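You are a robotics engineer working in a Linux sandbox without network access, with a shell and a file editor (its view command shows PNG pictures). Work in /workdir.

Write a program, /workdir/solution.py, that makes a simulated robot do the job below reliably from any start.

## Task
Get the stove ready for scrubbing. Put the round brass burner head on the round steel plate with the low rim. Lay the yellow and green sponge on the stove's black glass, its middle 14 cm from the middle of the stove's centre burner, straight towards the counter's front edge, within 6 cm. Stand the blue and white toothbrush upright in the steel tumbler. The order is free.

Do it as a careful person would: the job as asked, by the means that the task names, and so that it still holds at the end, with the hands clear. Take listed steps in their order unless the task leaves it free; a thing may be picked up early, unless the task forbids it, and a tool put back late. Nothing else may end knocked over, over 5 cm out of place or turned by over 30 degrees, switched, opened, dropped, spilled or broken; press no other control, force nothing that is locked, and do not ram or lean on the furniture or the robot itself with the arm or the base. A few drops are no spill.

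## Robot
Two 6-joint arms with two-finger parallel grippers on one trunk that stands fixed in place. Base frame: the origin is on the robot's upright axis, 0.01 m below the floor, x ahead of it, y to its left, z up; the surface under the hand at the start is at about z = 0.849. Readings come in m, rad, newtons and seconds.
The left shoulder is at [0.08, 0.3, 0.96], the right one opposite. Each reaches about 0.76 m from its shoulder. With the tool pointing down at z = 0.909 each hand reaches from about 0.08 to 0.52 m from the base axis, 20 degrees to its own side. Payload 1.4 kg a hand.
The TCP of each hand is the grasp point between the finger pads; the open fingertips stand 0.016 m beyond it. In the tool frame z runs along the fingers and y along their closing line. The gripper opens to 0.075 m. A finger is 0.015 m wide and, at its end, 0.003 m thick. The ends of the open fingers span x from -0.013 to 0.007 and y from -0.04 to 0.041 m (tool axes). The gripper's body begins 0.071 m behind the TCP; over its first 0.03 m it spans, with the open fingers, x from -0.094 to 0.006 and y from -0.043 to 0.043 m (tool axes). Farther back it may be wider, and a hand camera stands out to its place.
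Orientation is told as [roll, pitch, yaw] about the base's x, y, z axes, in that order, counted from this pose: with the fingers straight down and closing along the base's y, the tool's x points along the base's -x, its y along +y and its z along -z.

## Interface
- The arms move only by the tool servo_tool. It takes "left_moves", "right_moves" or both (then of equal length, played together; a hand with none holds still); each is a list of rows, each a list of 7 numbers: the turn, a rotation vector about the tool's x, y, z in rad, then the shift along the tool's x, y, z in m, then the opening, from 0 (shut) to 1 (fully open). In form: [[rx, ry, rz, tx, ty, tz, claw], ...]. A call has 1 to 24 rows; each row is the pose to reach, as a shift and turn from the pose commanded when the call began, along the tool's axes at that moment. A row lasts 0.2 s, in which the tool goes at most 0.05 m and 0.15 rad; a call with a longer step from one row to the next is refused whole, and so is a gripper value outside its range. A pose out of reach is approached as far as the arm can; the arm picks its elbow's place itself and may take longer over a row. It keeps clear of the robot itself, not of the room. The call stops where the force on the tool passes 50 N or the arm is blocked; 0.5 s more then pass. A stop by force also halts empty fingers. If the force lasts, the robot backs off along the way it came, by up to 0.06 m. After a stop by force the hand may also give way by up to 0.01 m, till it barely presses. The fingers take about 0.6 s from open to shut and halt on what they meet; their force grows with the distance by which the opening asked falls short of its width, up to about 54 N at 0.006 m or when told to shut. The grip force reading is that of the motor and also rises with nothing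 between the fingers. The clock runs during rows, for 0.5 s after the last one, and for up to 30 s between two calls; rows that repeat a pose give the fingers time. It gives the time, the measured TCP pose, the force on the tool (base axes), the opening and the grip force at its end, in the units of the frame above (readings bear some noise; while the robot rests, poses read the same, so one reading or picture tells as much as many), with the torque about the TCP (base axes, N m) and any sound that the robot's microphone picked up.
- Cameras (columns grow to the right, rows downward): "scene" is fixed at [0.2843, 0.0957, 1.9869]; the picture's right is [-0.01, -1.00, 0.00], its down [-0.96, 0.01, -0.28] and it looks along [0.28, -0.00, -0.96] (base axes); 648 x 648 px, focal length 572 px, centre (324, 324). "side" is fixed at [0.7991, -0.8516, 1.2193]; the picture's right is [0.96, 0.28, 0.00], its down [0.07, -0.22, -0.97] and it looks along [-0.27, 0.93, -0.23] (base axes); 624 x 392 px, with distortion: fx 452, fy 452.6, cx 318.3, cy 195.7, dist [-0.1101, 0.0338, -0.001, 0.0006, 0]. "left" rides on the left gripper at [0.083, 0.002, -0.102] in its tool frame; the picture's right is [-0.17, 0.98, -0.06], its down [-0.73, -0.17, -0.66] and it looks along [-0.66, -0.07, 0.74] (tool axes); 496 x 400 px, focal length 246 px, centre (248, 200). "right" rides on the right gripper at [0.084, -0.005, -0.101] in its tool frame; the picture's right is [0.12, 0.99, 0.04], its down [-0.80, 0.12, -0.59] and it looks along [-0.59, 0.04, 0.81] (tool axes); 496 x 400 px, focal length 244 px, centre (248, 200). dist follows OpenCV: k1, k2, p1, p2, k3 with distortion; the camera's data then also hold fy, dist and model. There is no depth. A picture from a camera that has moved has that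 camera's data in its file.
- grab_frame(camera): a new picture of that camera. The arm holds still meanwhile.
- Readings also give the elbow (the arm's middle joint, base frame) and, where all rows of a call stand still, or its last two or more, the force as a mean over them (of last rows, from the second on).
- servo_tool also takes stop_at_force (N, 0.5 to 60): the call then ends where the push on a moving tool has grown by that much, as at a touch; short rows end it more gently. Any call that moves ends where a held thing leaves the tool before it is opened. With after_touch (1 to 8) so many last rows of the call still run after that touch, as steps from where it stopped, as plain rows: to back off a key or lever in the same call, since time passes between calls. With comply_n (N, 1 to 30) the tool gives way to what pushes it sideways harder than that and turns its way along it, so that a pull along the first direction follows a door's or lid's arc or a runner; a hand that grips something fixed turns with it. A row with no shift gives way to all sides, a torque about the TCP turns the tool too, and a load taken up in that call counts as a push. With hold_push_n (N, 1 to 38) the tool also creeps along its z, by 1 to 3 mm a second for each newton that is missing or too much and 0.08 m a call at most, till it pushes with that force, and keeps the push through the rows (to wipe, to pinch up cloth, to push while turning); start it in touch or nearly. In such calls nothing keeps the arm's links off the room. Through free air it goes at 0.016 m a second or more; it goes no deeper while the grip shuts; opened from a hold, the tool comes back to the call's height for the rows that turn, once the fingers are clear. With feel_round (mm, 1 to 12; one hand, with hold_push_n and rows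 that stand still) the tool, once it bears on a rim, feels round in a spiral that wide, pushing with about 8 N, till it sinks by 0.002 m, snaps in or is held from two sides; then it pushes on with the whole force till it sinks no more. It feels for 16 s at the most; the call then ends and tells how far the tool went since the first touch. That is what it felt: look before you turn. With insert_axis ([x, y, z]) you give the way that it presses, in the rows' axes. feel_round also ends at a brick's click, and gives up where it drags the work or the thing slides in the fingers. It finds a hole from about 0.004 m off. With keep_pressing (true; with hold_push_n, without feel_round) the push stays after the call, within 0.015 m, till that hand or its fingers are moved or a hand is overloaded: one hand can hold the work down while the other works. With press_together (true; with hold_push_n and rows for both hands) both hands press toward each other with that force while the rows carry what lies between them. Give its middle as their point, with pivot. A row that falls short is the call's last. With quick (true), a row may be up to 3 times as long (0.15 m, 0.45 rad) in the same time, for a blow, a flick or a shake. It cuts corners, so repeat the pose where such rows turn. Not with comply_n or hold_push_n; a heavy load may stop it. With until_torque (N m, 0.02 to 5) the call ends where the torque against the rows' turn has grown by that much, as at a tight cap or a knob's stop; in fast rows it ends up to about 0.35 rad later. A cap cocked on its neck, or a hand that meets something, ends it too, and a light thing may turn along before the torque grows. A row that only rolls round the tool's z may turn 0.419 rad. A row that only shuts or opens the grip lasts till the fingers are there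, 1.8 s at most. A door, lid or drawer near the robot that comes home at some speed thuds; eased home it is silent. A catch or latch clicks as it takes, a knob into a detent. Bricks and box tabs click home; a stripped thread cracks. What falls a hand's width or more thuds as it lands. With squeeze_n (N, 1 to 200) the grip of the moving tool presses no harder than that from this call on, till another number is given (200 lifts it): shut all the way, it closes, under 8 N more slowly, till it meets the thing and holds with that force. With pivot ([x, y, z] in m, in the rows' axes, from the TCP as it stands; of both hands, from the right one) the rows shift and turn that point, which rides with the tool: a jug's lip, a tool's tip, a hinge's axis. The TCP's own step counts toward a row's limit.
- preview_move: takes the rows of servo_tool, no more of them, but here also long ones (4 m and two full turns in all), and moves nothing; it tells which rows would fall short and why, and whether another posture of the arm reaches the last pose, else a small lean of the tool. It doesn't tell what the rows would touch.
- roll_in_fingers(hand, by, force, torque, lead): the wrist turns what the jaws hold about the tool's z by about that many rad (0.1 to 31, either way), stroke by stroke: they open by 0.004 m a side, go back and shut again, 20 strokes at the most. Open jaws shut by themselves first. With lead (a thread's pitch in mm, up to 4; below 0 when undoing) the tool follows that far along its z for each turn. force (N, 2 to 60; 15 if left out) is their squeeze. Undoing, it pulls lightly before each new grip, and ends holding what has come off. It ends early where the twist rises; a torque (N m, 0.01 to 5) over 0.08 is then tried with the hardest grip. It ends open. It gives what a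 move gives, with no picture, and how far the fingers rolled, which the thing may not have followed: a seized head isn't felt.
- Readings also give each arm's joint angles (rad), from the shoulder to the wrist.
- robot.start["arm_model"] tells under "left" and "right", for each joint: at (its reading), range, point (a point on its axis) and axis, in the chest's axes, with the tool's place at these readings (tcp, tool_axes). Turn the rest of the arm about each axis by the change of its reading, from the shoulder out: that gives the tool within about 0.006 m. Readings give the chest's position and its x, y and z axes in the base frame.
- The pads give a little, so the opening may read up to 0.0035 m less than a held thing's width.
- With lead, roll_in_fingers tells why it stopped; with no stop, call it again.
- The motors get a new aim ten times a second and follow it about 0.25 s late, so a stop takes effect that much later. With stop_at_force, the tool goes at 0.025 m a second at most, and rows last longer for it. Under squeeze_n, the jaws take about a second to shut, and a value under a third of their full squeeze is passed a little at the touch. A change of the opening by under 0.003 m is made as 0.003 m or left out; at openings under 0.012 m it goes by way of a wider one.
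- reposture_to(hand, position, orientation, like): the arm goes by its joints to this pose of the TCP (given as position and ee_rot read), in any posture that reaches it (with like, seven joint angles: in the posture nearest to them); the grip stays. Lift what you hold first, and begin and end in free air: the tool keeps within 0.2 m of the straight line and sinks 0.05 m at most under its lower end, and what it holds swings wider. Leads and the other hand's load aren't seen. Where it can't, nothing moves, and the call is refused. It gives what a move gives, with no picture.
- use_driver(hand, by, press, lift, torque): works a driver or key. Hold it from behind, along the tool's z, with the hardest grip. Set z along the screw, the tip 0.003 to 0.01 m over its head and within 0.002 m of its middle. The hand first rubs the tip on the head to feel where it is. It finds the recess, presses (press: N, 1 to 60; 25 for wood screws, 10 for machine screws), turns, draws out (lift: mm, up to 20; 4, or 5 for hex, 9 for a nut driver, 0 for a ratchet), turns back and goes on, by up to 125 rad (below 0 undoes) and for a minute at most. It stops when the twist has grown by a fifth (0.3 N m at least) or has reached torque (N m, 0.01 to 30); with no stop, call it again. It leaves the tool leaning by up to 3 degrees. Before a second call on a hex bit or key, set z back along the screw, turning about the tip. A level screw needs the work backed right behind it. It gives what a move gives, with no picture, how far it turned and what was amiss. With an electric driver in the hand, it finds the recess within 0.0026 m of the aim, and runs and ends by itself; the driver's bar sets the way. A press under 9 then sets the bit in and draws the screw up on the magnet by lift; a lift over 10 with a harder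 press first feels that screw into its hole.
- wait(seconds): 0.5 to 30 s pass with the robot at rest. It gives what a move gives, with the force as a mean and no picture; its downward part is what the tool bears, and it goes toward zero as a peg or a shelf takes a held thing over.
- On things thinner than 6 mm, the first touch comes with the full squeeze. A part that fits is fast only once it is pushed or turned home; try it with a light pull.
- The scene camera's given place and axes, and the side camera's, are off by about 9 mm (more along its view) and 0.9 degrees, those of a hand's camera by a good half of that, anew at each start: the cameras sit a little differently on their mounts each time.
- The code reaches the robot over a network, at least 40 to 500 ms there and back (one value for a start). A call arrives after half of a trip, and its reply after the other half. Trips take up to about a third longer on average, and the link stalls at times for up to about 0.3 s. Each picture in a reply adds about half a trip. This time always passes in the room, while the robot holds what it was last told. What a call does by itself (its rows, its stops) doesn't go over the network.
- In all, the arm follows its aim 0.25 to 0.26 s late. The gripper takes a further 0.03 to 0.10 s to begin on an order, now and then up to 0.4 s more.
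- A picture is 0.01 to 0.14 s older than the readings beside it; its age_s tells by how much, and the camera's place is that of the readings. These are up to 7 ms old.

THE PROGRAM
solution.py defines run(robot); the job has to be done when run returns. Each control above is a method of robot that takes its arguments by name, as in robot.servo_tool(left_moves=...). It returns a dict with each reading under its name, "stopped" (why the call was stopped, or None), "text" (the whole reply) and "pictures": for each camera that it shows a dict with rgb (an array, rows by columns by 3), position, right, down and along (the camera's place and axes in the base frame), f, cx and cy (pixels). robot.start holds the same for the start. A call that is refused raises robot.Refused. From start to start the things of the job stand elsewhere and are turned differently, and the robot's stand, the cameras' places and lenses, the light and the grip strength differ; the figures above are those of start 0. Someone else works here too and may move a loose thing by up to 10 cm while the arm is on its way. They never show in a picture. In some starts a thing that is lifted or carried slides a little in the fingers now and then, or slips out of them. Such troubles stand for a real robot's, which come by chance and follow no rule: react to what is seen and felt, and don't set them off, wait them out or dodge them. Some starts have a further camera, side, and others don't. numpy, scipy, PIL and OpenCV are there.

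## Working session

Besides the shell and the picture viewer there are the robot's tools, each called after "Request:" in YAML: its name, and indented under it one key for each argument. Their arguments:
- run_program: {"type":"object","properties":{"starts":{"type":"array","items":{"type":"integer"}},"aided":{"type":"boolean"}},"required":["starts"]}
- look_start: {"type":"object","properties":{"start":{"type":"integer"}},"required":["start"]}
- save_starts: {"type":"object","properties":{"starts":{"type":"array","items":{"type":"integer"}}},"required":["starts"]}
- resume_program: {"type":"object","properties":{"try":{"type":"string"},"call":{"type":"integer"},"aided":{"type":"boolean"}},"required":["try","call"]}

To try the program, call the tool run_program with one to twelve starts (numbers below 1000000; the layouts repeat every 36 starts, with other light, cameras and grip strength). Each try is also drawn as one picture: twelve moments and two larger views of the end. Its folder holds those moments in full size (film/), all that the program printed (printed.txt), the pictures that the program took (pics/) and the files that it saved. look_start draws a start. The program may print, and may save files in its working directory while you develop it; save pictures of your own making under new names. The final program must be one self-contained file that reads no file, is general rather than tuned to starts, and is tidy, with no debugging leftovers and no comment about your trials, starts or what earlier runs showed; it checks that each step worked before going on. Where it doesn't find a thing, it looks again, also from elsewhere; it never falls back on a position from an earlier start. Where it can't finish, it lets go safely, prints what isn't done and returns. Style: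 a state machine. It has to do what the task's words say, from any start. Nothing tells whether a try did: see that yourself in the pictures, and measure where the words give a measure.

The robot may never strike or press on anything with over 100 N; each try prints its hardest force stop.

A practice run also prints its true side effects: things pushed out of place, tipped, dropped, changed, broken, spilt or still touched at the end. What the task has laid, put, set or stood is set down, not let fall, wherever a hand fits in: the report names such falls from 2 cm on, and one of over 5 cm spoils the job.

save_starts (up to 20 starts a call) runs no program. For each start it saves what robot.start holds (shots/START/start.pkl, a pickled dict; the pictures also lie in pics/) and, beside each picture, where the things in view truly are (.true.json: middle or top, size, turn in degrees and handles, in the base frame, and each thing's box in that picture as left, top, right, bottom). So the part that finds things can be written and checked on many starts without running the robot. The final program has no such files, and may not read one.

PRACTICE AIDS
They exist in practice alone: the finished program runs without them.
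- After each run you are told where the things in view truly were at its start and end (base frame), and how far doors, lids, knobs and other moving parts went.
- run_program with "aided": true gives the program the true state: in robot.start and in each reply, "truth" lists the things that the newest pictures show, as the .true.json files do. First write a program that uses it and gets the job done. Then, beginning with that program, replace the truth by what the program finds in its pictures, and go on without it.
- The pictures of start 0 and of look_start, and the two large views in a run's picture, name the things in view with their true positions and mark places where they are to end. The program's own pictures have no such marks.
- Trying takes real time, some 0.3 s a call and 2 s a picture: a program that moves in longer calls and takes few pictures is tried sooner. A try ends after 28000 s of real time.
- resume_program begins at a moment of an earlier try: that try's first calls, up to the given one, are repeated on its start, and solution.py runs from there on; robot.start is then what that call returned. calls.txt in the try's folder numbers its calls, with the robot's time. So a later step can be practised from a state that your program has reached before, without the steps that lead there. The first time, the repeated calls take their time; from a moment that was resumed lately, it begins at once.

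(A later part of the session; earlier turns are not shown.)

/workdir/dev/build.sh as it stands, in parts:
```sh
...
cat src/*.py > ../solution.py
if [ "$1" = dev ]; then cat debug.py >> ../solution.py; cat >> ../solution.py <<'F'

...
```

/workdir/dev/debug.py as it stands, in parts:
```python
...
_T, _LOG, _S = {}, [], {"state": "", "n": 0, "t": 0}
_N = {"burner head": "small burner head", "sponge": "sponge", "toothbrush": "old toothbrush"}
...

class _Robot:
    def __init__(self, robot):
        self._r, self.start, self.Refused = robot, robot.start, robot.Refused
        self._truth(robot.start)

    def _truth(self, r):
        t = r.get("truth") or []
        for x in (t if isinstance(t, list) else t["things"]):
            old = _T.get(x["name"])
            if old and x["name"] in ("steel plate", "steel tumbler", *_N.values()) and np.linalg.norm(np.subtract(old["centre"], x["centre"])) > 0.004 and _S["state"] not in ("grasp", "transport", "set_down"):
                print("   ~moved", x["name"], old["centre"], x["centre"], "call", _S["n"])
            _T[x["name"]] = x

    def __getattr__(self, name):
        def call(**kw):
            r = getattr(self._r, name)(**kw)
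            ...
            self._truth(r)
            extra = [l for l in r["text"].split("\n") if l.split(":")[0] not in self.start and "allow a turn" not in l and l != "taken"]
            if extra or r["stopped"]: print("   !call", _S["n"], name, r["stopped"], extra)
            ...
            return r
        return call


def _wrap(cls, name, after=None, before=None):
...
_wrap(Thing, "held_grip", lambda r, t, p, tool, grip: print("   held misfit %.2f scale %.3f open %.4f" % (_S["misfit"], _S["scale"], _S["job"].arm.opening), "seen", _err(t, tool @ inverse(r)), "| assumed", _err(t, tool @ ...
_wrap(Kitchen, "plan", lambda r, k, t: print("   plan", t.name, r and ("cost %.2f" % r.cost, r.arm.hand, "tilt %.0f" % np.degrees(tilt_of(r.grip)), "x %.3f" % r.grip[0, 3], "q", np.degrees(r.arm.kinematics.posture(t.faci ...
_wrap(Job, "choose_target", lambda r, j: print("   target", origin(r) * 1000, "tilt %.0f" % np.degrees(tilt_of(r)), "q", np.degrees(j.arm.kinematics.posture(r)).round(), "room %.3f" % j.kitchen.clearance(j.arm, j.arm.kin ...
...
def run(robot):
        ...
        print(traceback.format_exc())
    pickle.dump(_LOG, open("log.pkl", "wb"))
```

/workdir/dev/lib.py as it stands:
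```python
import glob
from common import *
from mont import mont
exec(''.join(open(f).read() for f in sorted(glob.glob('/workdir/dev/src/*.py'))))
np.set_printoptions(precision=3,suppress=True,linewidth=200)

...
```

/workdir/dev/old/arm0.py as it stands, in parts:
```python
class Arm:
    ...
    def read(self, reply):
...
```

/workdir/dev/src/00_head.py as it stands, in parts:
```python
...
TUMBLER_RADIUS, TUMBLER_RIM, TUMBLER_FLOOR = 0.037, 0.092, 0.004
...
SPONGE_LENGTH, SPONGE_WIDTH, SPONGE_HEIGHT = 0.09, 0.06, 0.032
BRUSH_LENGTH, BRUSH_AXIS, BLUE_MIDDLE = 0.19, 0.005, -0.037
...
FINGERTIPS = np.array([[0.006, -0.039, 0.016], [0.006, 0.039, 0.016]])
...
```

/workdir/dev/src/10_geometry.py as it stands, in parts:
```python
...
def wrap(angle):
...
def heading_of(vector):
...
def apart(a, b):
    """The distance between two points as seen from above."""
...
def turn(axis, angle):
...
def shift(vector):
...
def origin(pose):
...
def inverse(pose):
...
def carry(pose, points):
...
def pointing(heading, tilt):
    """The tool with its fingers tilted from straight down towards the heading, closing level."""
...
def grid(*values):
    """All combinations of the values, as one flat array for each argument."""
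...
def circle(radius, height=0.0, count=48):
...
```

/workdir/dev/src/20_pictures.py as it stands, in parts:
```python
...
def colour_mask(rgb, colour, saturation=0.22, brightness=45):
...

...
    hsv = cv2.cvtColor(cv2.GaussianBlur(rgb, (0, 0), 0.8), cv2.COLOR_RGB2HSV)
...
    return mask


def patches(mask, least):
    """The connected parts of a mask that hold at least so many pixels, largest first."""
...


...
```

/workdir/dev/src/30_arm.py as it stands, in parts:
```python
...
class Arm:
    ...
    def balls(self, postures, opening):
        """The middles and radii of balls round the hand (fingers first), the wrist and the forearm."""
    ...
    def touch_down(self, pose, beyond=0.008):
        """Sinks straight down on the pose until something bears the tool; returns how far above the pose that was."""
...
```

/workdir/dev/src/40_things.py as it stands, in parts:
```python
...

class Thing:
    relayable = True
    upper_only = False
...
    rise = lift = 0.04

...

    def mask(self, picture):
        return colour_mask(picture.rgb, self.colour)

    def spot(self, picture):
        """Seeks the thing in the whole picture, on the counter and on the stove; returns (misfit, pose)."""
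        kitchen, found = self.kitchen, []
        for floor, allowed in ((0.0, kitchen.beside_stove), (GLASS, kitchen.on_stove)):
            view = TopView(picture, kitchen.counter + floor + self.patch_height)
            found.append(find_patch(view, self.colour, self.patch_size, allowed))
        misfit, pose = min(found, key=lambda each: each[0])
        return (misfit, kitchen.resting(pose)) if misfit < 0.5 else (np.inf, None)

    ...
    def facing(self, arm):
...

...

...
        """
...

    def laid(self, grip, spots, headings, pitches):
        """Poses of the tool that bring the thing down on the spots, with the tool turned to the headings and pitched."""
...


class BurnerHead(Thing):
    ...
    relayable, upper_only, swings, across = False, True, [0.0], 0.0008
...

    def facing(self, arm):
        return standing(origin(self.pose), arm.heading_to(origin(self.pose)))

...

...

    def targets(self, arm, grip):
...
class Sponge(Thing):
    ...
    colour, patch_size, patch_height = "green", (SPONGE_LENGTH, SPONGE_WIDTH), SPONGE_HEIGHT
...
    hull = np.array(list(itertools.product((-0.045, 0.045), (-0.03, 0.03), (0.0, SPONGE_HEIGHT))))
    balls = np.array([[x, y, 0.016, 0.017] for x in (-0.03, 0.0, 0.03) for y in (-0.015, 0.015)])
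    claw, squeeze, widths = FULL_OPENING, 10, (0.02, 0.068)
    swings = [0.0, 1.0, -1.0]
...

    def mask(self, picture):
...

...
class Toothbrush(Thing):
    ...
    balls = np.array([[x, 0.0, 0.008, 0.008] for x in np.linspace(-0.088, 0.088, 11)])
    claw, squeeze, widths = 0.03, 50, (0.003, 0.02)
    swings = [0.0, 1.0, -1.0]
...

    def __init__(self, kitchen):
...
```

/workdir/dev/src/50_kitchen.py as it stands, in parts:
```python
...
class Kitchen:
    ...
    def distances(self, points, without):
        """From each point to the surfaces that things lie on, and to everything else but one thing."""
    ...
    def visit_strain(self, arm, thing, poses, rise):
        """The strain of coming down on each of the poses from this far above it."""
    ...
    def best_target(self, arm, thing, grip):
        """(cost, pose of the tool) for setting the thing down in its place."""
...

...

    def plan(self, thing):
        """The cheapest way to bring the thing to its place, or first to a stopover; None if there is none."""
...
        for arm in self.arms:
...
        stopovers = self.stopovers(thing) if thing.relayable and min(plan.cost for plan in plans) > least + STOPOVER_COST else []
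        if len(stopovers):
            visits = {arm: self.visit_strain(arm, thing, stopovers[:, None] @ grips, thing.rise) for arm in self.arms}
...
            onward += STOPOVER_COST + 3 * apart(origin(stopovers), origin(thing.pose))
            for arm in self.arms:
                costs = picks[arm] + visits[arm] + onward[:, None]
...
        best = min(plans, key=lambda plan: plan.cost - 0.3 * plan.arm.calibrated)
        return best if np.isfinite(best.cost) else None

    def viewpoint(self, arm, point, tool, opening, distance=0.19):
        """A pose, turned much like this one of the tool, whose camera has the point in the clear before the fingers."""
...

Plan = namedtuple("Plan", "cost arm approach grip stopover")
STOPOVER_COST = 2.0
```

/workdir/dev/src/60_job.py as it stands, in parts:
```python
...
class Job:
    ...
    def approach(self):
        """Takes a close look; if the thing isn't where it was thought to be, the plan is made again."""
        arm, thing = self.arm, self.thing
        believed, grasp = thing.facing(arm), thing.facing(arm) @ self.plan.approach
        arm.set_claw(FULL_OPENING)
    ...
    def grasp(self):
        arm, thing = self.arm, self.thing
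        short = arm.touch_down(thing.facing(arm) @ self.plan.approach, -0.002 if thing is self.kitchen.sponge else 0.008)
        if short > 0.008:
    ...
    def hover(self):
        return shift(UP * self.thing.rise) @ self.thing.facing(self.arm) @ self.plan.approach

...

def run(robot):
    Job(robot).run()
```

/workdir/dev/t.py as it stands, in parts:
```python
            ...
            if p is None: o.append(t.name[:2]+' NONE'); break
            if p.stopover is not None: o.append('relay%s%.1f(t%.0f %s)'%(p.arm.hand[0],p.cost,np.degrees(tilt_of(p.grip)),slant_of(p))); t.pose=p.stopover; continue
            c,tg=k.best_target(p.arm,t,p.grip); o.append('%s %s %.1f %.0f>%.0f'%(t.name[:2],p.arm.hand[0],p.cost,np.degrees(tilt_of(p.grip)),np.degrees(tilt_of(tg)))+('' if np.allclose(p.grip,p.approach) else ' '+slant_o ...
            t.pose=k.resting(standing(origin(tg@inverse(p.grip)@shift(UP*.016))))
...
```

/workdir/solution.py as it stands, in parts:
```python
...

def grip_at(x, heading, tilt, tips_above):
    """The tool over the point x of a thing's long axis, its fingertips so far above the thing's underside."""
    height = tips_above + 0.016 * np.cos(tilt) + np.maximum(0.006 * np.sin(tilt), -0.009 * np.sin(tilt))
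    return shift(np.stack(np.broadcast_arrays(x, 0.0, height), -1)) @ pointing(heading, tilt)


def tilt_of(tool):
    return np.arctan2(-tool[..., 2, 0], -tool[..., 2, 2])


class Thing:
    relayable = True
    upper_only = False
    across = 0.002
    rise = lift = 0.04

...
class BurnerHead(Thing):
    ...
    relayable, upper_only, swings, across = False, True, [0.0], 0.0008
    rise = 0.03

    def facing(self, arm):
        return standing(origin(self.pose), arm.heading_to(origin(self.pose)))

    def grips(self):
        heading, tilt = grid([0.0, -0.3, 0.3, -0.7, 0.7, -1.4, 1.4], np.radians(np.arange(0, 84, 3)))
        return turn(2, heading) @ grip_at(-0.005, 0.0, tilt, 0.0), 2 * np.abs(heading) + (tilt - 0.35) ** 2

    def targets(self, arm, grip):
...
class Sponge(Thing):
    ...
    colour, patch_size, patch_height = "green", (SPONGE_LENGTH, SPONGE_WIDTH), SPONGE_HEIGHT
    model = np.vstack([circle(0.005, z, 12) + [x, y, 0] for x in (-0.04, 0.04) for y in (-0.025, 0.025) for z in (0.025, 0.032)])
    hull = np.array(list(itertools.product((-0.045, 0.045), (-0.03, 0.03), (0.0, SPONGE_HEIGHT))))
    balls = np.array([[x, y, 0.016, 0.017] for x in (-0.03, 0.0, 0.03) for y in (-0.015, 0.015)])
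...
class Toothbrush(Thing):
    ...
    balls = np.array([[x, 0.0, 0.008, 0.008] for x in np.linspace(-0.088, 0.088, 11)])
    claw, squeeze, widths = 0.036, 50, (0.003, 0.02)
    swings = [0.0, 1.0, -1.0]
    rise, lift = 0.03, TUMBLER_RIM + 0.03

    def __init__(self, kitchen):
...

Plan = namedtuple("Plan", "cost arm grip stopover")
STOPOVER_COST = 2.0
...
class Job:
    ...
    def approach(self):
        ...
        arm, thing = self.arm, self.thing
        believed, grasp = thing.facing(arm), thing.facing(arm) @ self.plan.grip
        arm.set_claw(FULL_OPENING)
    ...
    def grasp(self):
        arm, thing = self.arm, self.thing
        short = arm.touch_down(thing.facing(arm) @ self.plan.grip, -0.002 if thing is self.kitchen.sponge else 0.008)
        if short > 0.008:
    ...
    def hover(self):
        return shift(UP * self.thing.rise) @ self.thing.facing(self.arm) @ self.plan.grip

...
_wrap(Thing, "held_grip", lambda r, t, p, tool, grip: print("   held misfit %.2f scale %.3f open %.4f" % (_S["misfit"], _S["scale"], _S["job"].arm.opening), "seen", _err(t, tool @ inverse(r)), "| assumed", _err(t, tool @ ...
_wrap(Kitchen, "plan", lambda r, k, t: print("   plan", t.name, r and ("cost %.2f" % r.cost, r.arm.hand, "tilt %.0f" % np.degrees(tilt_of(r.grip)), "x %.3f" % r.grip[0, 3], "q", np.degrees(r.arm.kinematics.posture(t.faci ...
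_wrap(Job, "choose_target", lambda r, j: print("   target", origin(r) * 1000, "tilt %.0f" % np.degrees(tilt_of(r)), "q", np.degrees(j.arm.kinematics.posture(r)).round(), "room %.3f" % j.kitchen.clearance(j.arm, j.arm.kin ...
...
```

View /workdir/dev/m1.png

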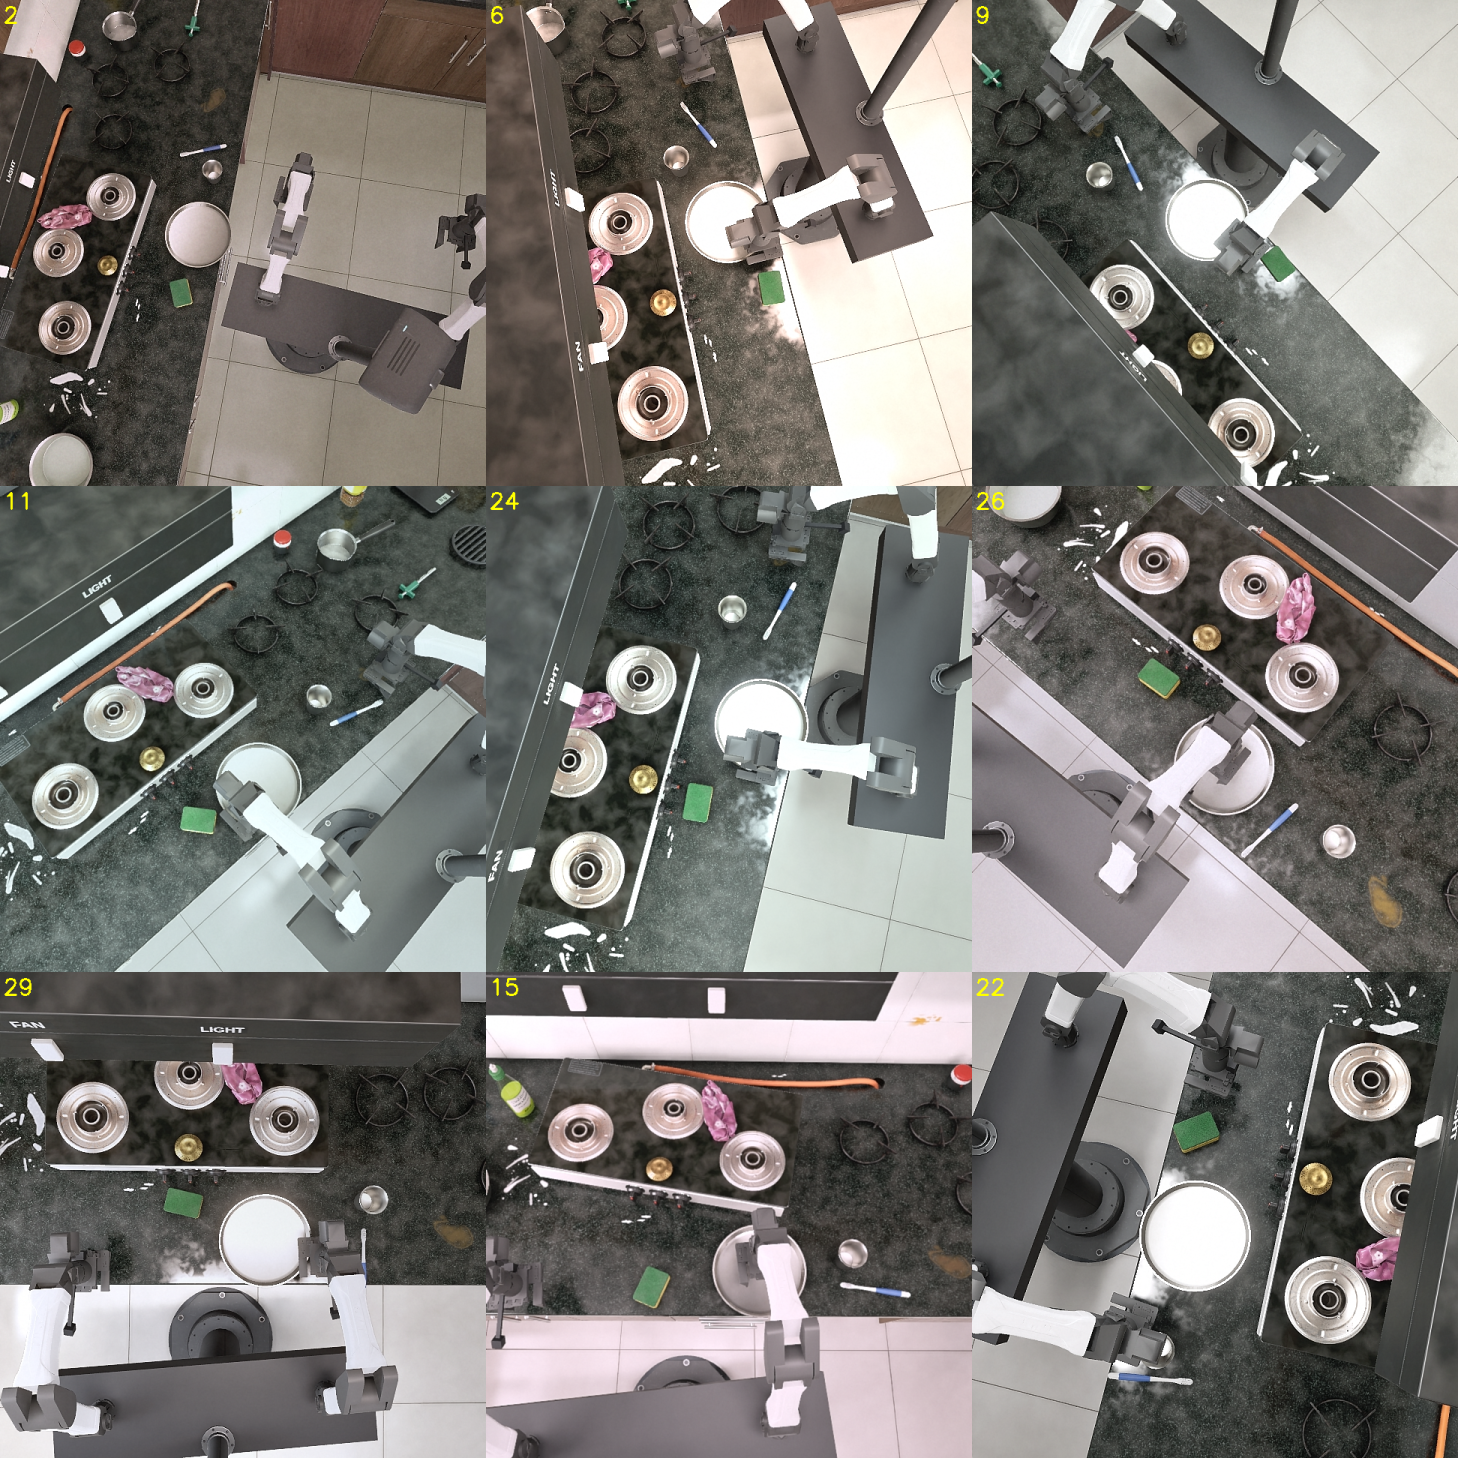

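```bash
cd /workdir/dev; python3 - <<'E'
import re
def sub(path, old, new, count=1):
    s=open(path).read(); assert old in s, (path, old[:60]); open(path,'w').write(s.replace(old,new,count))
T='src/40_things.py'
sub(T,'''def grip_at(x, heading, tilt, tips_above):
    """The tool over the point x of a thing's long axis, its fingertips so far above the thing's underside."""
    height = tips_above + 0.016 * np.cos(tilt) + np.maximum(0.006 * np.sin(tilt), -0.009 * np.sin(tilt))
    return shift(np.stack(np.broadcast_arrays(x, 0.0, height), -1)) @ pointing(heading, tilt)


def tilt_of(tool):
    return np.arctan2(-tool[..., 2, 0], -tool[..., 2, 2])


class Thing:
    relayable = True
    upper_only = False
    across = 0.002
''','''class Thing:
    relayable = True
    upper_only = False
    across, tips_above = 0.002, 0.0
''')
sub(T,'''    def laid(self, grip''','''    def grip(self, x, heading, tilt, skew=0.0, lean=0.0):
        """The tool with its pads on either side of the point x of the thing's long axis.

        The open fingers may stand skewed or leaned sideways: the thing turns square to them as they shut.
        """
        turned = turn(2, heading + skew) @ turn(0, lean) @ pointing(0.0, tilt)
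        across, closing, along = (turned[..., :3, k] for k in range(3))
        sunk = np.maximum(-0.006 * across[..., 2], 0.009 * across[..., 2])
        tips = sunk + np.maximum(self.tips_above, np.abs(closing[..., 2]) * (self.claw / 2 + 0.002))
        depth = np.clip((self.grip_height - tips) / -along[..., 2], 0.003, 0.012)
        place = np.stack(np.broadcast_arrays(x, 0.0, tips), -1) + along * [1, 1, 0] * depth[..., None]
        return shift(place) @ turned @ shift([0, 0, -FINGERTIPS[0, 2]])

    def laid(self, grip''')
sub(T,'''    def grips(self):
        heading, tilt = grid([0.0, -0.3, 0.3, -0.7, 0.7, -1.4, 1.4], np.radians(np.arange(0, 84, 3)))
        return turn(2, heading) @ grip_at(-0.005, 0.0, tilt, 0.0), 2 * np.abs(heading) + (tilt - 0.35) ** 2
''','''    def holds(self):
        x, heading, tilt = grid([0.0], [0.0], np.radians(np.arange(0, 84, 3)))
        return (x, heading, tilt), (tilt - 0.35) ** 2

    def slants(self):
        skew, lean = grid([0.0, -0.3, 0.3, -0.7, 0.7, -1.4, 1.4], [0.0])
        return (skew, lean), 2 * np.abs(skew)
''')
sub(T,'''    rise = 0.03

''','''    rise, grip_height = 0.03, 0.0105

''')
sub(T,'''    def grips(self):
        flip, skew, tilt, back = grid([0.0, np.pi], [0.0, -0.22, 0.22], np.radians([0, 12, 22, 30, 36, 41, 45, 48]), [0.004, 0.014, 0.024])
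        return grip_at(-back * np.cos(flip), flip + skew, tilt, 0.007), 8 * np.abs(skew) + 0.6 * (back / 0.024) ** 2
''','''    def mask(self, picture):
        return cv2.morphologyEx(np.uint8(vivid_mask(picture.rgb, "green") | vivid_mask(picture.rgb, "yellow")), cv2.MORPH_CLOSE, np.ones((5, 5))) > 0

    def holds(self):
        back, heading, tilt = grid([0.004, 0.014, 0.024], [0.0, np.pi], np.radians([0, 12, 22, 30, 36, 41, 45, 48, 54, 60]))
        return (-back * np.cos(heading), heading, tilt), 0.6 * (back / 0.024) ** 2

    def slants(self):
        skew, lean = grid([0.0, -0.12, 0.12, -0.24, 0.24], [0.0, -0.1, 0.1, -0.2, 0.2, -0.28, 0.28])
        return (skew, lean), 40 * skew ** 2 + 40 * lean ** 2
''')
sub(T,'''    model = np.vstack([circle(0.005, z, 12) + [x, y, 0] for x in (-0.04, 0.04) for y in (-0.025, 0.025) for z in (0.025, 0.032)])
''','''    model = np.vstack([circle(radius, z, 12) + [x, y, 0] for x in (-0.039, 0.039) for y in (-0.024, 0.024)
                       for radius, z in ((0.003, 0.0), (0.006, 0.003), (0.006, SPONGE_HEIGHT - 0.002), (0.004, SPONGE_HEIGHT))])
''')
sub(T,'''(0.02, 0.068)
    swings = [0.0, 1.0, -1.0]
''','''(0.02, 0.068)
    swings = [0.0, 1.0, -1.0]
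    tips_above, grip_height = 0.008, 0.02
''')
sub(T,'''    def grips(self):
        x, tilt = grid([0.009, -0.02], np.radians([-16, -8, 0, 10, 20, 30, 40]))
        return grip_at(x - 0.011 * np.sin(tilt), 0.0, tilt, 0.0), 2 * (tilt + 0.1) ** 2 + 0.3 * (x > 0)
''','''    def holds(self):
        x, heading, tilt = grid([0.015, -0.015, 0.035], [0.0, np.pi], np.radians([-16, -8, 0, 10, 20, 30, 40]))
        return (x, heading, tilt), 2 * tilt ** 2 + 30 * np.abs(x - 0.015)

    def slants(self):
        skew, lean = grid([0.0, -0.2, 0.2, -0.45, 0.45, -0.7, 0.7], [0.0, -0.14, 0.14, -0.28, 0.28, -0.42, 0.42])
        return (skew, lean), 10 * skew ** 2 + 30 * lean ** 2
''')
sub(T,'''    rise, lift = 0.03, TUMBLER_RIM + 0.03
''','''    rise, lift, grip_height = 0.03, TUMBLER_RIM + 0.03, BRUSH_AXIS
''')
sub(T,"claw, squeeze, widths = 0.036, 50","claw, squeeze, widths = 0.03, 50")
K='src/50_kitchen.py'
s=open(K).read()
a=s.index('    def plan(self, thing):'); b=s.index('    def viewpoint(')
s=s[:a]+'''    def pick_costs(self, arm, thing, approaches, grips):
        """The strain of each approach, counting the room that the thing needs to turn square to the fingers."""
        poses = thing.facing(arm) @ approaches
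        room = self.distances(carry(poses @ inverse(grips)[:, None], thing.balls[:, :3]), thing)[1] - thing.balls[:, 3]
        lost = min(0.02, room[0, 0].min()) - room.min(-1)
        return self.visit_strain(arm, thing, poses, thing.rise) + (np.maximum(lost, 0) / 0.008) ** 2

    def plan(self, thing):
        """The cheapest way to bring the thing to its place, or first to a stopover; None if there is none."""
        (holds, hold_costs), (slants, slant_costs) = thing.holds(), thing.slants()
        grips, approaches = thing.grip(*holds), thing.grip(*(each[:, None] for each in holds), *slants)
        picks, best_approaches, finals, plans = {}, {}, {}, []
        for arm in self.arms:
            costs = self.pick_costs(arm, thing, approaches, grips) + slant_costs
            picks[arm], best_approaches[arm] = hold_costs + costs.min(1), approaches[np.arange(len(grips)), costs.argmin(1)]
            finals[arm] = np.array([self.best_target(arm, thing, grip)[0] for grip in grips])
            hold = np.argmin(picks[arm] + finals[arm])
            plans.append(Plan(picks[arm][hold] + finals[arm][hold], arm, best_approaches[arm][hold], grips[hold], None))
        least = min((final + hold_costs).min() for final in finals.values())
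        stopovers = self.stopovers(thing) if thing.relayable and min(plan.cost for plan in plans) > least + STOPOVER_COST else []
        if len(stopovers):
            visits = {arm: self.visit_strain(arm, thing, stopovers[:, None] @ grips, thing.rise) for arm in self.arms}
            onward = np.min([(visits[arm] + hold_costs + finals[arm]).min(1) for arm in self.arms], 0)
            onward += STOPOVER_COST + 3 * apart(origin(stopovers), origin(thing.pose))
            for arm in self.arms:
                costs = picks[arm] + visits[arm] + onward[:, None]
                stop, hold = np.unravel_index(costs.argmin(), costs.shape)
                plans.append(Plan(costs.min(), arm, best_approaches[arm][hold], grips[hold], stopovers[stop]))
        best = min(plans, key=lambda plan: plan.cost - 0.3 * plan.arm.calibrated)
        return best if np.isfinite(best.cost) else None

'''+s[b:]
s=s.replace('"cost arm grip stopover"','"cost arm approach grip stopover"')
open(K,'w').write(s)
J='src/60_job.py'
sub(J,'thing.facing(arm), thing.facing(arm) @ self.plan.grip','thing.facing(arm), thing.facing(arm) @ self.plan.approach')
sub(J,'arm.touch_down(thing.facing(arm) @ self.plan.grip,','arm.touch_down(thing.facing(arm) @ self.plan.approach,')
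sub(J,'self.thing.facing(self.arm) @ self.plan.grip','self.thing.facing(self.arm) @ self.plan.approach')
sub('src/20_pictures.py','''def patches(mask, least):''','''def vivid_mask(rgb, colour):
    """Where a matt thing has this colour, sheen included, without its duller mirror image."""
    hsv = cv2.cvtColor(cv2.GaussianBlur(rgb, (0, 0), 0.8), cv2.COLOR_RGB2HSV)
    chroma, mask = hsv[..., 1] * hsv[..., 2], np.zeros(rgb.shape[:2], bool)
    for patch in patches(colour_mask(rgb, colour, 0.08, 25) & (chroma > 14), 30):
        typical = np.percentile(chroma[patch], 80)
        if typical > 22:
            mask |= patch & (chroma > 0.5 * typical)
    return mask


def patches(mask, least):''')
sub('debug.py','''class _Robot:''','''def tilt_of(tool):
    return np.arctan2(-tool[..., 2, 0], -tool[..., 2, 2])


def slant_of(plan):
    return "skew %.0f lean %.0f" % (np.degrees(wrap(heading_of(plan.approach[:3, 1]) - heading_of(plan.grip[:3, 1]))), np.degrees(np.arcsin(plan.approach[2, 1])))


class _Robot:''')
sub('debug.py','t.facing(r.arm) @ r.grip)).round(),','t.facing(r.arm) @ r.approach)).round(), slant_of(r),')
open('lib.py','a').write('''
def tilt_of(tool): return np.arctan2(-tool[..., 2, 0], -tool[..., 2, 2])
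def slant_of(plan): return "s%.0f l%.0f" % (np.degrees(wrap(heading_of(plan.approach[:3, 1]) - heading_of(plan.grip[:3, 1]))), np.degrees(np.arcsin(plan.approach[2, 1])))
''')
sub('t.py',"o.append('relay%.1f'%p.cost)","o.append('relay%s%.1f(t%.0f %s)'%(p.arm.hand[0],p.cost,np.degrees(tilt_of(p.grip)),slant_of(p)))")
sub('t.py',"np.degrees(tilt_of(tg))))","np.degrees(tilt_of(tg)))+('' if np.allclose(p.grip,p.approach) else ' '+slant_of(p)))")
E
export OMP_NUM_THREADS=1; (python3 t.py 0 > o0.txt 2>&1 &  python3 t.py 1 > o1.txt 2>&1; wait); sort -n o0.txt o1.txt
```

```text
0 bu l 2.7 69>45 | sp l 4.7 45>71 d18 | to r 1.5 -0>84 s-11 l0 | 7s
1 bu l 3.1 72>48 | relayl5.1(t22 s0 l0) sp l 3.1 60>78 d18 | to r 0.9 -8>76 | 4s
2 bu l 0.5 36>32 | sp l 0.2 45>45 d10 | to l 15.1 -16>68 s40 l-24 | 6s
3 bu l 0.8 45>33 | sp l 0.6 45>53 d10 | to l 1.1 -16>68 | 8s
4 bu l 2.3 63>43 | sp l 3.7 48>66 d18 | to r 0.9 -0>84 | 6s
5 bu l 1.1 51>43 | sp l 1.3 45>59 d10 | to r 1.3 -0>84 s11 l0 | 7s
6 bu l 1.8 60>44 | relayl3.2(t12 s0 l0) sp l 1.2 60>66 d10 | to r 0.9 -0>84 | 7s
7 bu l 0.7 42>34 | sp l 0.6 45>51 d10 | to l 1.1 -16>68 | 7s
8 bu l 1.5 57>41 | sp l 1.6 48>62 d10 | relayr3.0(t10 s0 l0) to r 0.9 -0>84 | 6s
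9 bu l 1.4 57>45 | relayl3.1(t-0 s0 l0) sp l 0.9 60>64 d10 | to r 1.8 -16>68 s11 l0 | 8s
10 bu l 0.5 36>32 | sp l 0.2 45>45 d10 | to l 6.4 -8>76 s0 l24 | 7s
11 bu l 1.7 60>48 | relayl3.8(t30 s0 l0) sp l 1.7 60>66 d10 | to r 1.3 -8>76 s11 l0 | 7s
12 bu l 2.5 66>42 | relayl3.9(t-0 s0 l0) sp l 1.7 60>68 d18 | to r 1.3 -8>76 s-11 l0 | 7s
13 bu l 0.5 36>32 | sp l 0.9 41>43 s-7 l0 d10 | to r 3.0 40>-44 | 10s
14 bu l 0.9 45>33 | sp l 1.5 41>53 d10 | to r 0.9 -0>84 | 7s
15 bu r 3.0 69>49 s-17 l0 | sp r 1.0 60>66 d10 | to r 5.5 30>-54 s11 l8 | 6s
16 bu l 2.3 66>46 | sp l 3.9 45>67 d18 | to r 2.3 -0>84 s-11 l8 | 9s
17 bu l 1.5 57>41 | sp l 2.5 45>61 d10 | to r 1.5 -16>68 s11 l0 | 7s
18 bu l 2.3 63>43 | sp l 3.7 45>67 d18 | relayr3.4(t20 s0 l0) to r 0.9 -0>84 | 6s
19 bu l 2.6 69>45 | relayl4.1(t-0 s0 l0) sp l 2.0 60>72 d18 | to r 0.9 -0>84 | 8s
20 bu l 2.5 66>46 | relayl4.4(t22 s0 l0) sp l 2.0 60>70 d18 | to r 1.0 -0>84 | 7s
21 bu l 1.2 54>46 | sp l 1.7 45>61 d10 | to r 0.9 -0>84 | 8s
22 bu l 2.1 60>44 | sp l 1.5 60>66 d18 | to r 7.2 10>88 s-11 l16 | 6s
23 bu l 1.6 60>44 | sp l 3.3 45>63 s-7 l0 d10 | to r 0.9 -0>84 | 9s
24 bu l 1.4 57>45 | relayl9.8(t12 s0 l16) sp l 0.9 60>62 d10 | to r 1.0 -0>84 | 7s
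25 bu l 3.3 72>56 | relayl5.5(t45 s0 l0) sp l 3.1 60>74 d26 | to r 3.3 -16>68 s-26 l0 | 6s
26 bu r 0.9 48>44 | sp r 8.5 41>57 s-7 l-16 d10 | to r 5.0 -16>68 s26 l-8 | 7s
27 bu l 3.6 75>47 | sp r 3.4 60>74 d26 | to r 0.9 -0>84 | 5s
28 bu l 0.8 45>33 | sp l 0.8 45>55 d10 | to r 1.1 -16>68 | 6s
29 bu l 4.2 72>56 | relayr11.2(t48 s0 l-11) sp l 3.2 60>76 d26 | to r 1.3 -0>84 | 6s
30 bu l 0.8 42>30 | sp l 1.9 36>50 s-7 l0 d10 | to r 1.3 -8>76 s11 l0 | 7s
31 bu l 1.5 57>45 | sp l 1.9 45>61 d10 | to r 0.9 -0>84 | 7s
32 bu l 1.1 51>43 | sp l 3.7 36>56 s0 l-6 d10 | to r 1.0 -16>68 | 8s
33 bu l 3.1 72>44 | relayl5.3(t22 s0 l0) sp l 3.0 60>74 d18 | to r 0.9 -0>84 | 8s
34 bu r 0.6 39>31 | sp r 0.8 36>44 d10 | relayr4.8(t30 s0 l0) to r 0.9 -0>84 | 7s
35 bu l 2.5 66>42 | relayl4.1(t22 s0 l0) sp l 1.9 60>72 d18 | to r 0.9 -0>84 | 7s
```

```bash
cd /workdir/dev; cat > ed.py <<'E'
def sub(path, old, new, count=1):
    s=open(path).read(); assert old in s, (path, old[:70]); open(path,'w').write(s.replace(old,new,count))
def between(path, a, b, new):
    s=open(path).read(); i=s.index(a); j=s.index(b,i+1) if b else len(s); open(path,'w').write(s[:i]+new+s[j:])
H,G,P,A,T,K,J=['/workdir/dev/src/'+n for n in '00_head.py 10_geometry.py 20_pictures.py 30_arm.py 40_things.py 50_kitchen.py 60_job.py'.split()]
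D='/workdir/dev/debug.py'
E
python3 - <<'E'
from ed import *
sub(D,'and l != "taken"]','and l != "taken" and "mean force" not in l]')
sub(D,'''def run(robot):
    job = _S''','''_PLAYS = []
_wrap(Arm, "play", lambda r, a, c, **k: _PLAYS.append(dict(n=_S["n"], t=_S["t"], state=_S["state"], hand=a.hand, base=a.kinematics.base, offsets=a.offsets, rows=len(c), command=a.command, reading=a.reading, opening=a.opening,
      force=a.reply[a.hand + "_contact_force"], grip=a.reply[a.hand + "_grip_force"], held=_S["job"].grip is not None, thing=_S["job"].thing and _S["job"].thing.name, truth={n: _T.get(n) for n in (*_N.values(), "steel tumbler")})))


def run(robot):
    job = _S''')
sub(D,'''    pickle.dump(_LOG, open("log.pkl", "wb"))''','''    pickle.dump(_LOG, open("log.pkl", "wb"))
    pickle.dump(_PLAYS, open("plays.pkl", "wb"))''')
E
./build.sh dev
```

```text
(no output)
```

Request:
run_program:
  starts: [0,3,8]
  aided: true

```text
start 0: the program ran to its end; ended at 304 s after 207 calls; force stops 0; side effects: none; picture: runs/007_start0/film.png
truly, at the start (base frame, m): small burner head middle [0.765, 0.217, 0.961], turned -83.0 degrees; steel plate middle [0.482, 0.01, 0.862], turned 65.0 degrees; sponge middle [0.492, 0.235, 0.866]; gas stove middle [0.919, 0.238, 0.906], turned -83.0 degrees; old toothbrush middle [0.454, -0.278, 0.858], turned -28.0 degrees; steel tumbler middle [0.581, -0.237, 0.896], turned -150.0 degrees; large burner knob middle [0.694, 0.273, 0.909], turned to 0.0 degrees (shut 0.0, open 170.0); small burner knob middle [0.703, 0.207, 0.909], turned to 0.0 degrees (shut 0.0, open 170.0); top stove unit pan drawer middle [0.572, 0.063, 0.73], slid to 0.0 (shut 0.0, open 0.475); medium burner knob middle [0.711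, 0.142, 0.909], turned to 0.0 degrees (shut 0.0, open 170.0); large burner drip tray middle [0.808, 0.467, 0.948], turned -83.0 degrees
truly, at the end (base frame, m): small burner head middle [0.465, 0.021, 0.865], turned -105.0 degrees; steel plate middle [0.482, 0.01, 0.862], turned 65.0 degrees; sponge middle [0.821, 0.234, 0.967]; gas stove middle [0.919, 0.238, 0.906], turned -83.0 degrees; old toothbrush middle [0.609, -0.235, 0.939], turned 4.0 degrees; steel tumbler middle [0.587, -0.236, 0.896], turned -150.0 degrees
truly, parts that move: large burner knob turns from 0 (shut) to 170 (open) degrees: 0 at the start, 0 to 0 on the way, 0 at the end; small burner knob turns from 0 (shut) to 170 (open) degrees: 0 at the start, 0 to 0 on the way, 0 at the end; top stove unit pan drawer slides from 0 (shut) to 475 (open) mm: 0 at the start, 0 to 0 on the way, 0 at the end; medium burner knob turns from 0 (shut) to 170 (open) degrees: 0 at the start, 0 to 0 on the way, 0 at the end; middle stove unit pan drawer slides from 0 (shut) to 475 (open) mm: 0 at the start, 0 to 0 on the way, 0 at the end

start 3: the program ran to its end; ended at 2265 s after 1525 calls; force stops 0; side effects: thali was pushed out of place; picture: runs/007_start3/film.png
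truly, at the start (base frame, m): small burner head middle [0.667, 0.308, 0.945], turned -91.0 degrees; steel plate middle [0.43, 0.107, 0.846], turned 167.0 degrees; sponge middle [0.542, 0.34, 0.85]; gas stove middle [0.823, 0.307, 0.89], turned -91.0 degrees; old toothbrush middle [0.402, -0.1, 0.842], turned -169.0 degrees; steel tumbler middle [0.455, -0.201, 0.88], turned 150.0 degrees; small burner knob middle [0.604, 0.307, 0.893], turned to 0.0 degrees (shut 0.0, open 170.0); medium burner knob middle [0.603, 0.241, 0.893], turned to 0.0 degrees (shut 0.0, open 170.0); large burner knob middle [0.605, 0.373, 0.893], turned to 0.0 degrees (shut 0.0, open 170.0); top stove unit pan drawer middle [0.553, 0.175, 0.714], slid to 0.0 (shut 0.0, open 0.475); pan support middle [0.608, -0.518, 0.859], turned -56.0 degrees; pan support middle [0.788, -0.412, 0.859], turned -84.0 degrees; medium burner drip tray middle [0.738, 0.064, 0.932], turned -91.0 degrees; pan support middle [0.819, -0.224, 0.859], turned -83.0 degrees; large burner drip tray middle [0.746, 0.549, 0.932], turned -91.0 degrees
truly, at the end (base frame, m): small burner head middle [0.477, 0.072, 0.849], turned -125.0 degrees; steel plate middle [0.472, 0.08, 0.846], turned 170.0 degrees; sponge middle [0.725, 0.307, 0.951]; gas stove middle [0.823, 0.307, 0.89], turned -91.0 degrees; old toothbrush middle [0.448, -0.195, 0.926], turned 136.0 degrees; steel tumbler middle [0.469, -0.217, 0.88], turned 150.0 degrees
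truly, parts that move: small burner knob turns from 0 (shut) to 170 (open) degrees: 0 at the start, 0 to 0 on the way, 0 at the end; medium burner knob turns from 0 (shut) to 170 (open) degrees: 0 at the start, 0 to 0 on the way, 0 at the end; large burner knob turns from 0 (shut) to 170 (open) degrees: 0 at the start, 0 to 0 on the way, 0 at the end; top stove unit pan drawer slides from 0 (shut) to 475 (open) mm: 0 at the start, 0 to 0 on the way, 0 at the end; middle stove unit pan drawer slides from 0 (shut) to 475 (open) mm: 0 at the start, 0 to 0 on the way, 0 at the end
Setback: the sponge is not where it was seen

start 8: the program ran to its end; ended at 355 s after 205 calls; force stops 0; side effects: none; picture: runs/007_start8/film.png
truly, at the start (base frame, m): small burner head middle [0.725, 0.255, 0.946], turned -84.0 degrees; steel plate middle [0.539, 0.026, 0.847], turned 95.0 degrees; sponge middle [0.454, 0.269, 0.85]; gas stove middle [0.88, 0.272, 0.891], turned -84.0 degrees; old toothbrush middle [0.547, -0.324, 0.842], turned 124.0 degrees; steel tumbler middle [0.537, -0.165, 0.88], turned 161.0 degrees; large burner knob middle [0.656, 0.313, 0.894], turned to 0.0 degrees (shut 0.0, open 170.0); small burner knob middle [0.662, 0.247, 0.894], turned to 0.0 degrees (shut 0.0, open 170.0); medium burner knob middle [0.669, 0.182, 0.894], turned to 0.0 degrees (shut 0.0, open 170.0); top stove unit pan drawer middle [0.627, 0.11, 0.714], slid to 0.0 (shut 0.0, open 0.475); large burner drip tray middle [0.776, 0.504, 0.932], turned -84.0 degrees
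truly, at the end (base frame, m): small burner head middle [0.517, 0.035, 0.85], turned -104.0 degrees; steel plate middle [0.539, 0.026, 0.847], turned 95.0 degrees; sponge middle [0.454, 0.269, 0.85]; gas stove middle [0.88, 0.272, 0.891], turned -84.0 degrees; old toothbrush middle [0.56, -0.16, 0.932], turned 7.0 degrees; steel tumbler middle [0.537, -0.165, 0.88], turned 161.0 degrees
truly, parts that move: large burner knob turns from 0 (shut) to 170 (open) degrees: 0 at the start, 0 to 0 on the way, 0 at the end; small burner knob turns from 0 (shut) to 170 (open) degrees: 0 at the start, 0 to 0 on the way, 0 at the end; medium burner knob turns from 0 (shut) to 170 (open) degrees: 0 at the start, 0 to 0 on the way, 0 at the end; top stove unit pan drawer slides from 0 (shut) to 475 (open) mm: 0 at the start, 0 to 0 on the way, 0 at the end; middle stove unit pan drawer slides from 0 (shut) to 475 (open) mm: 0 at the start, 0 to 0 on the way, 0 at the end
Setback: the sponge is not where it was seen
Setback: the sponge is not where it was seen
Setback: the sponge is not where it was seen
Setback: the sponge is not where it was seen
Setback: the sponge is not where it was seen
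Setback: the sponge is not where it was seen
Setback: the sponge is not where it was seen
Setback: the sponge is not where it was seen
```

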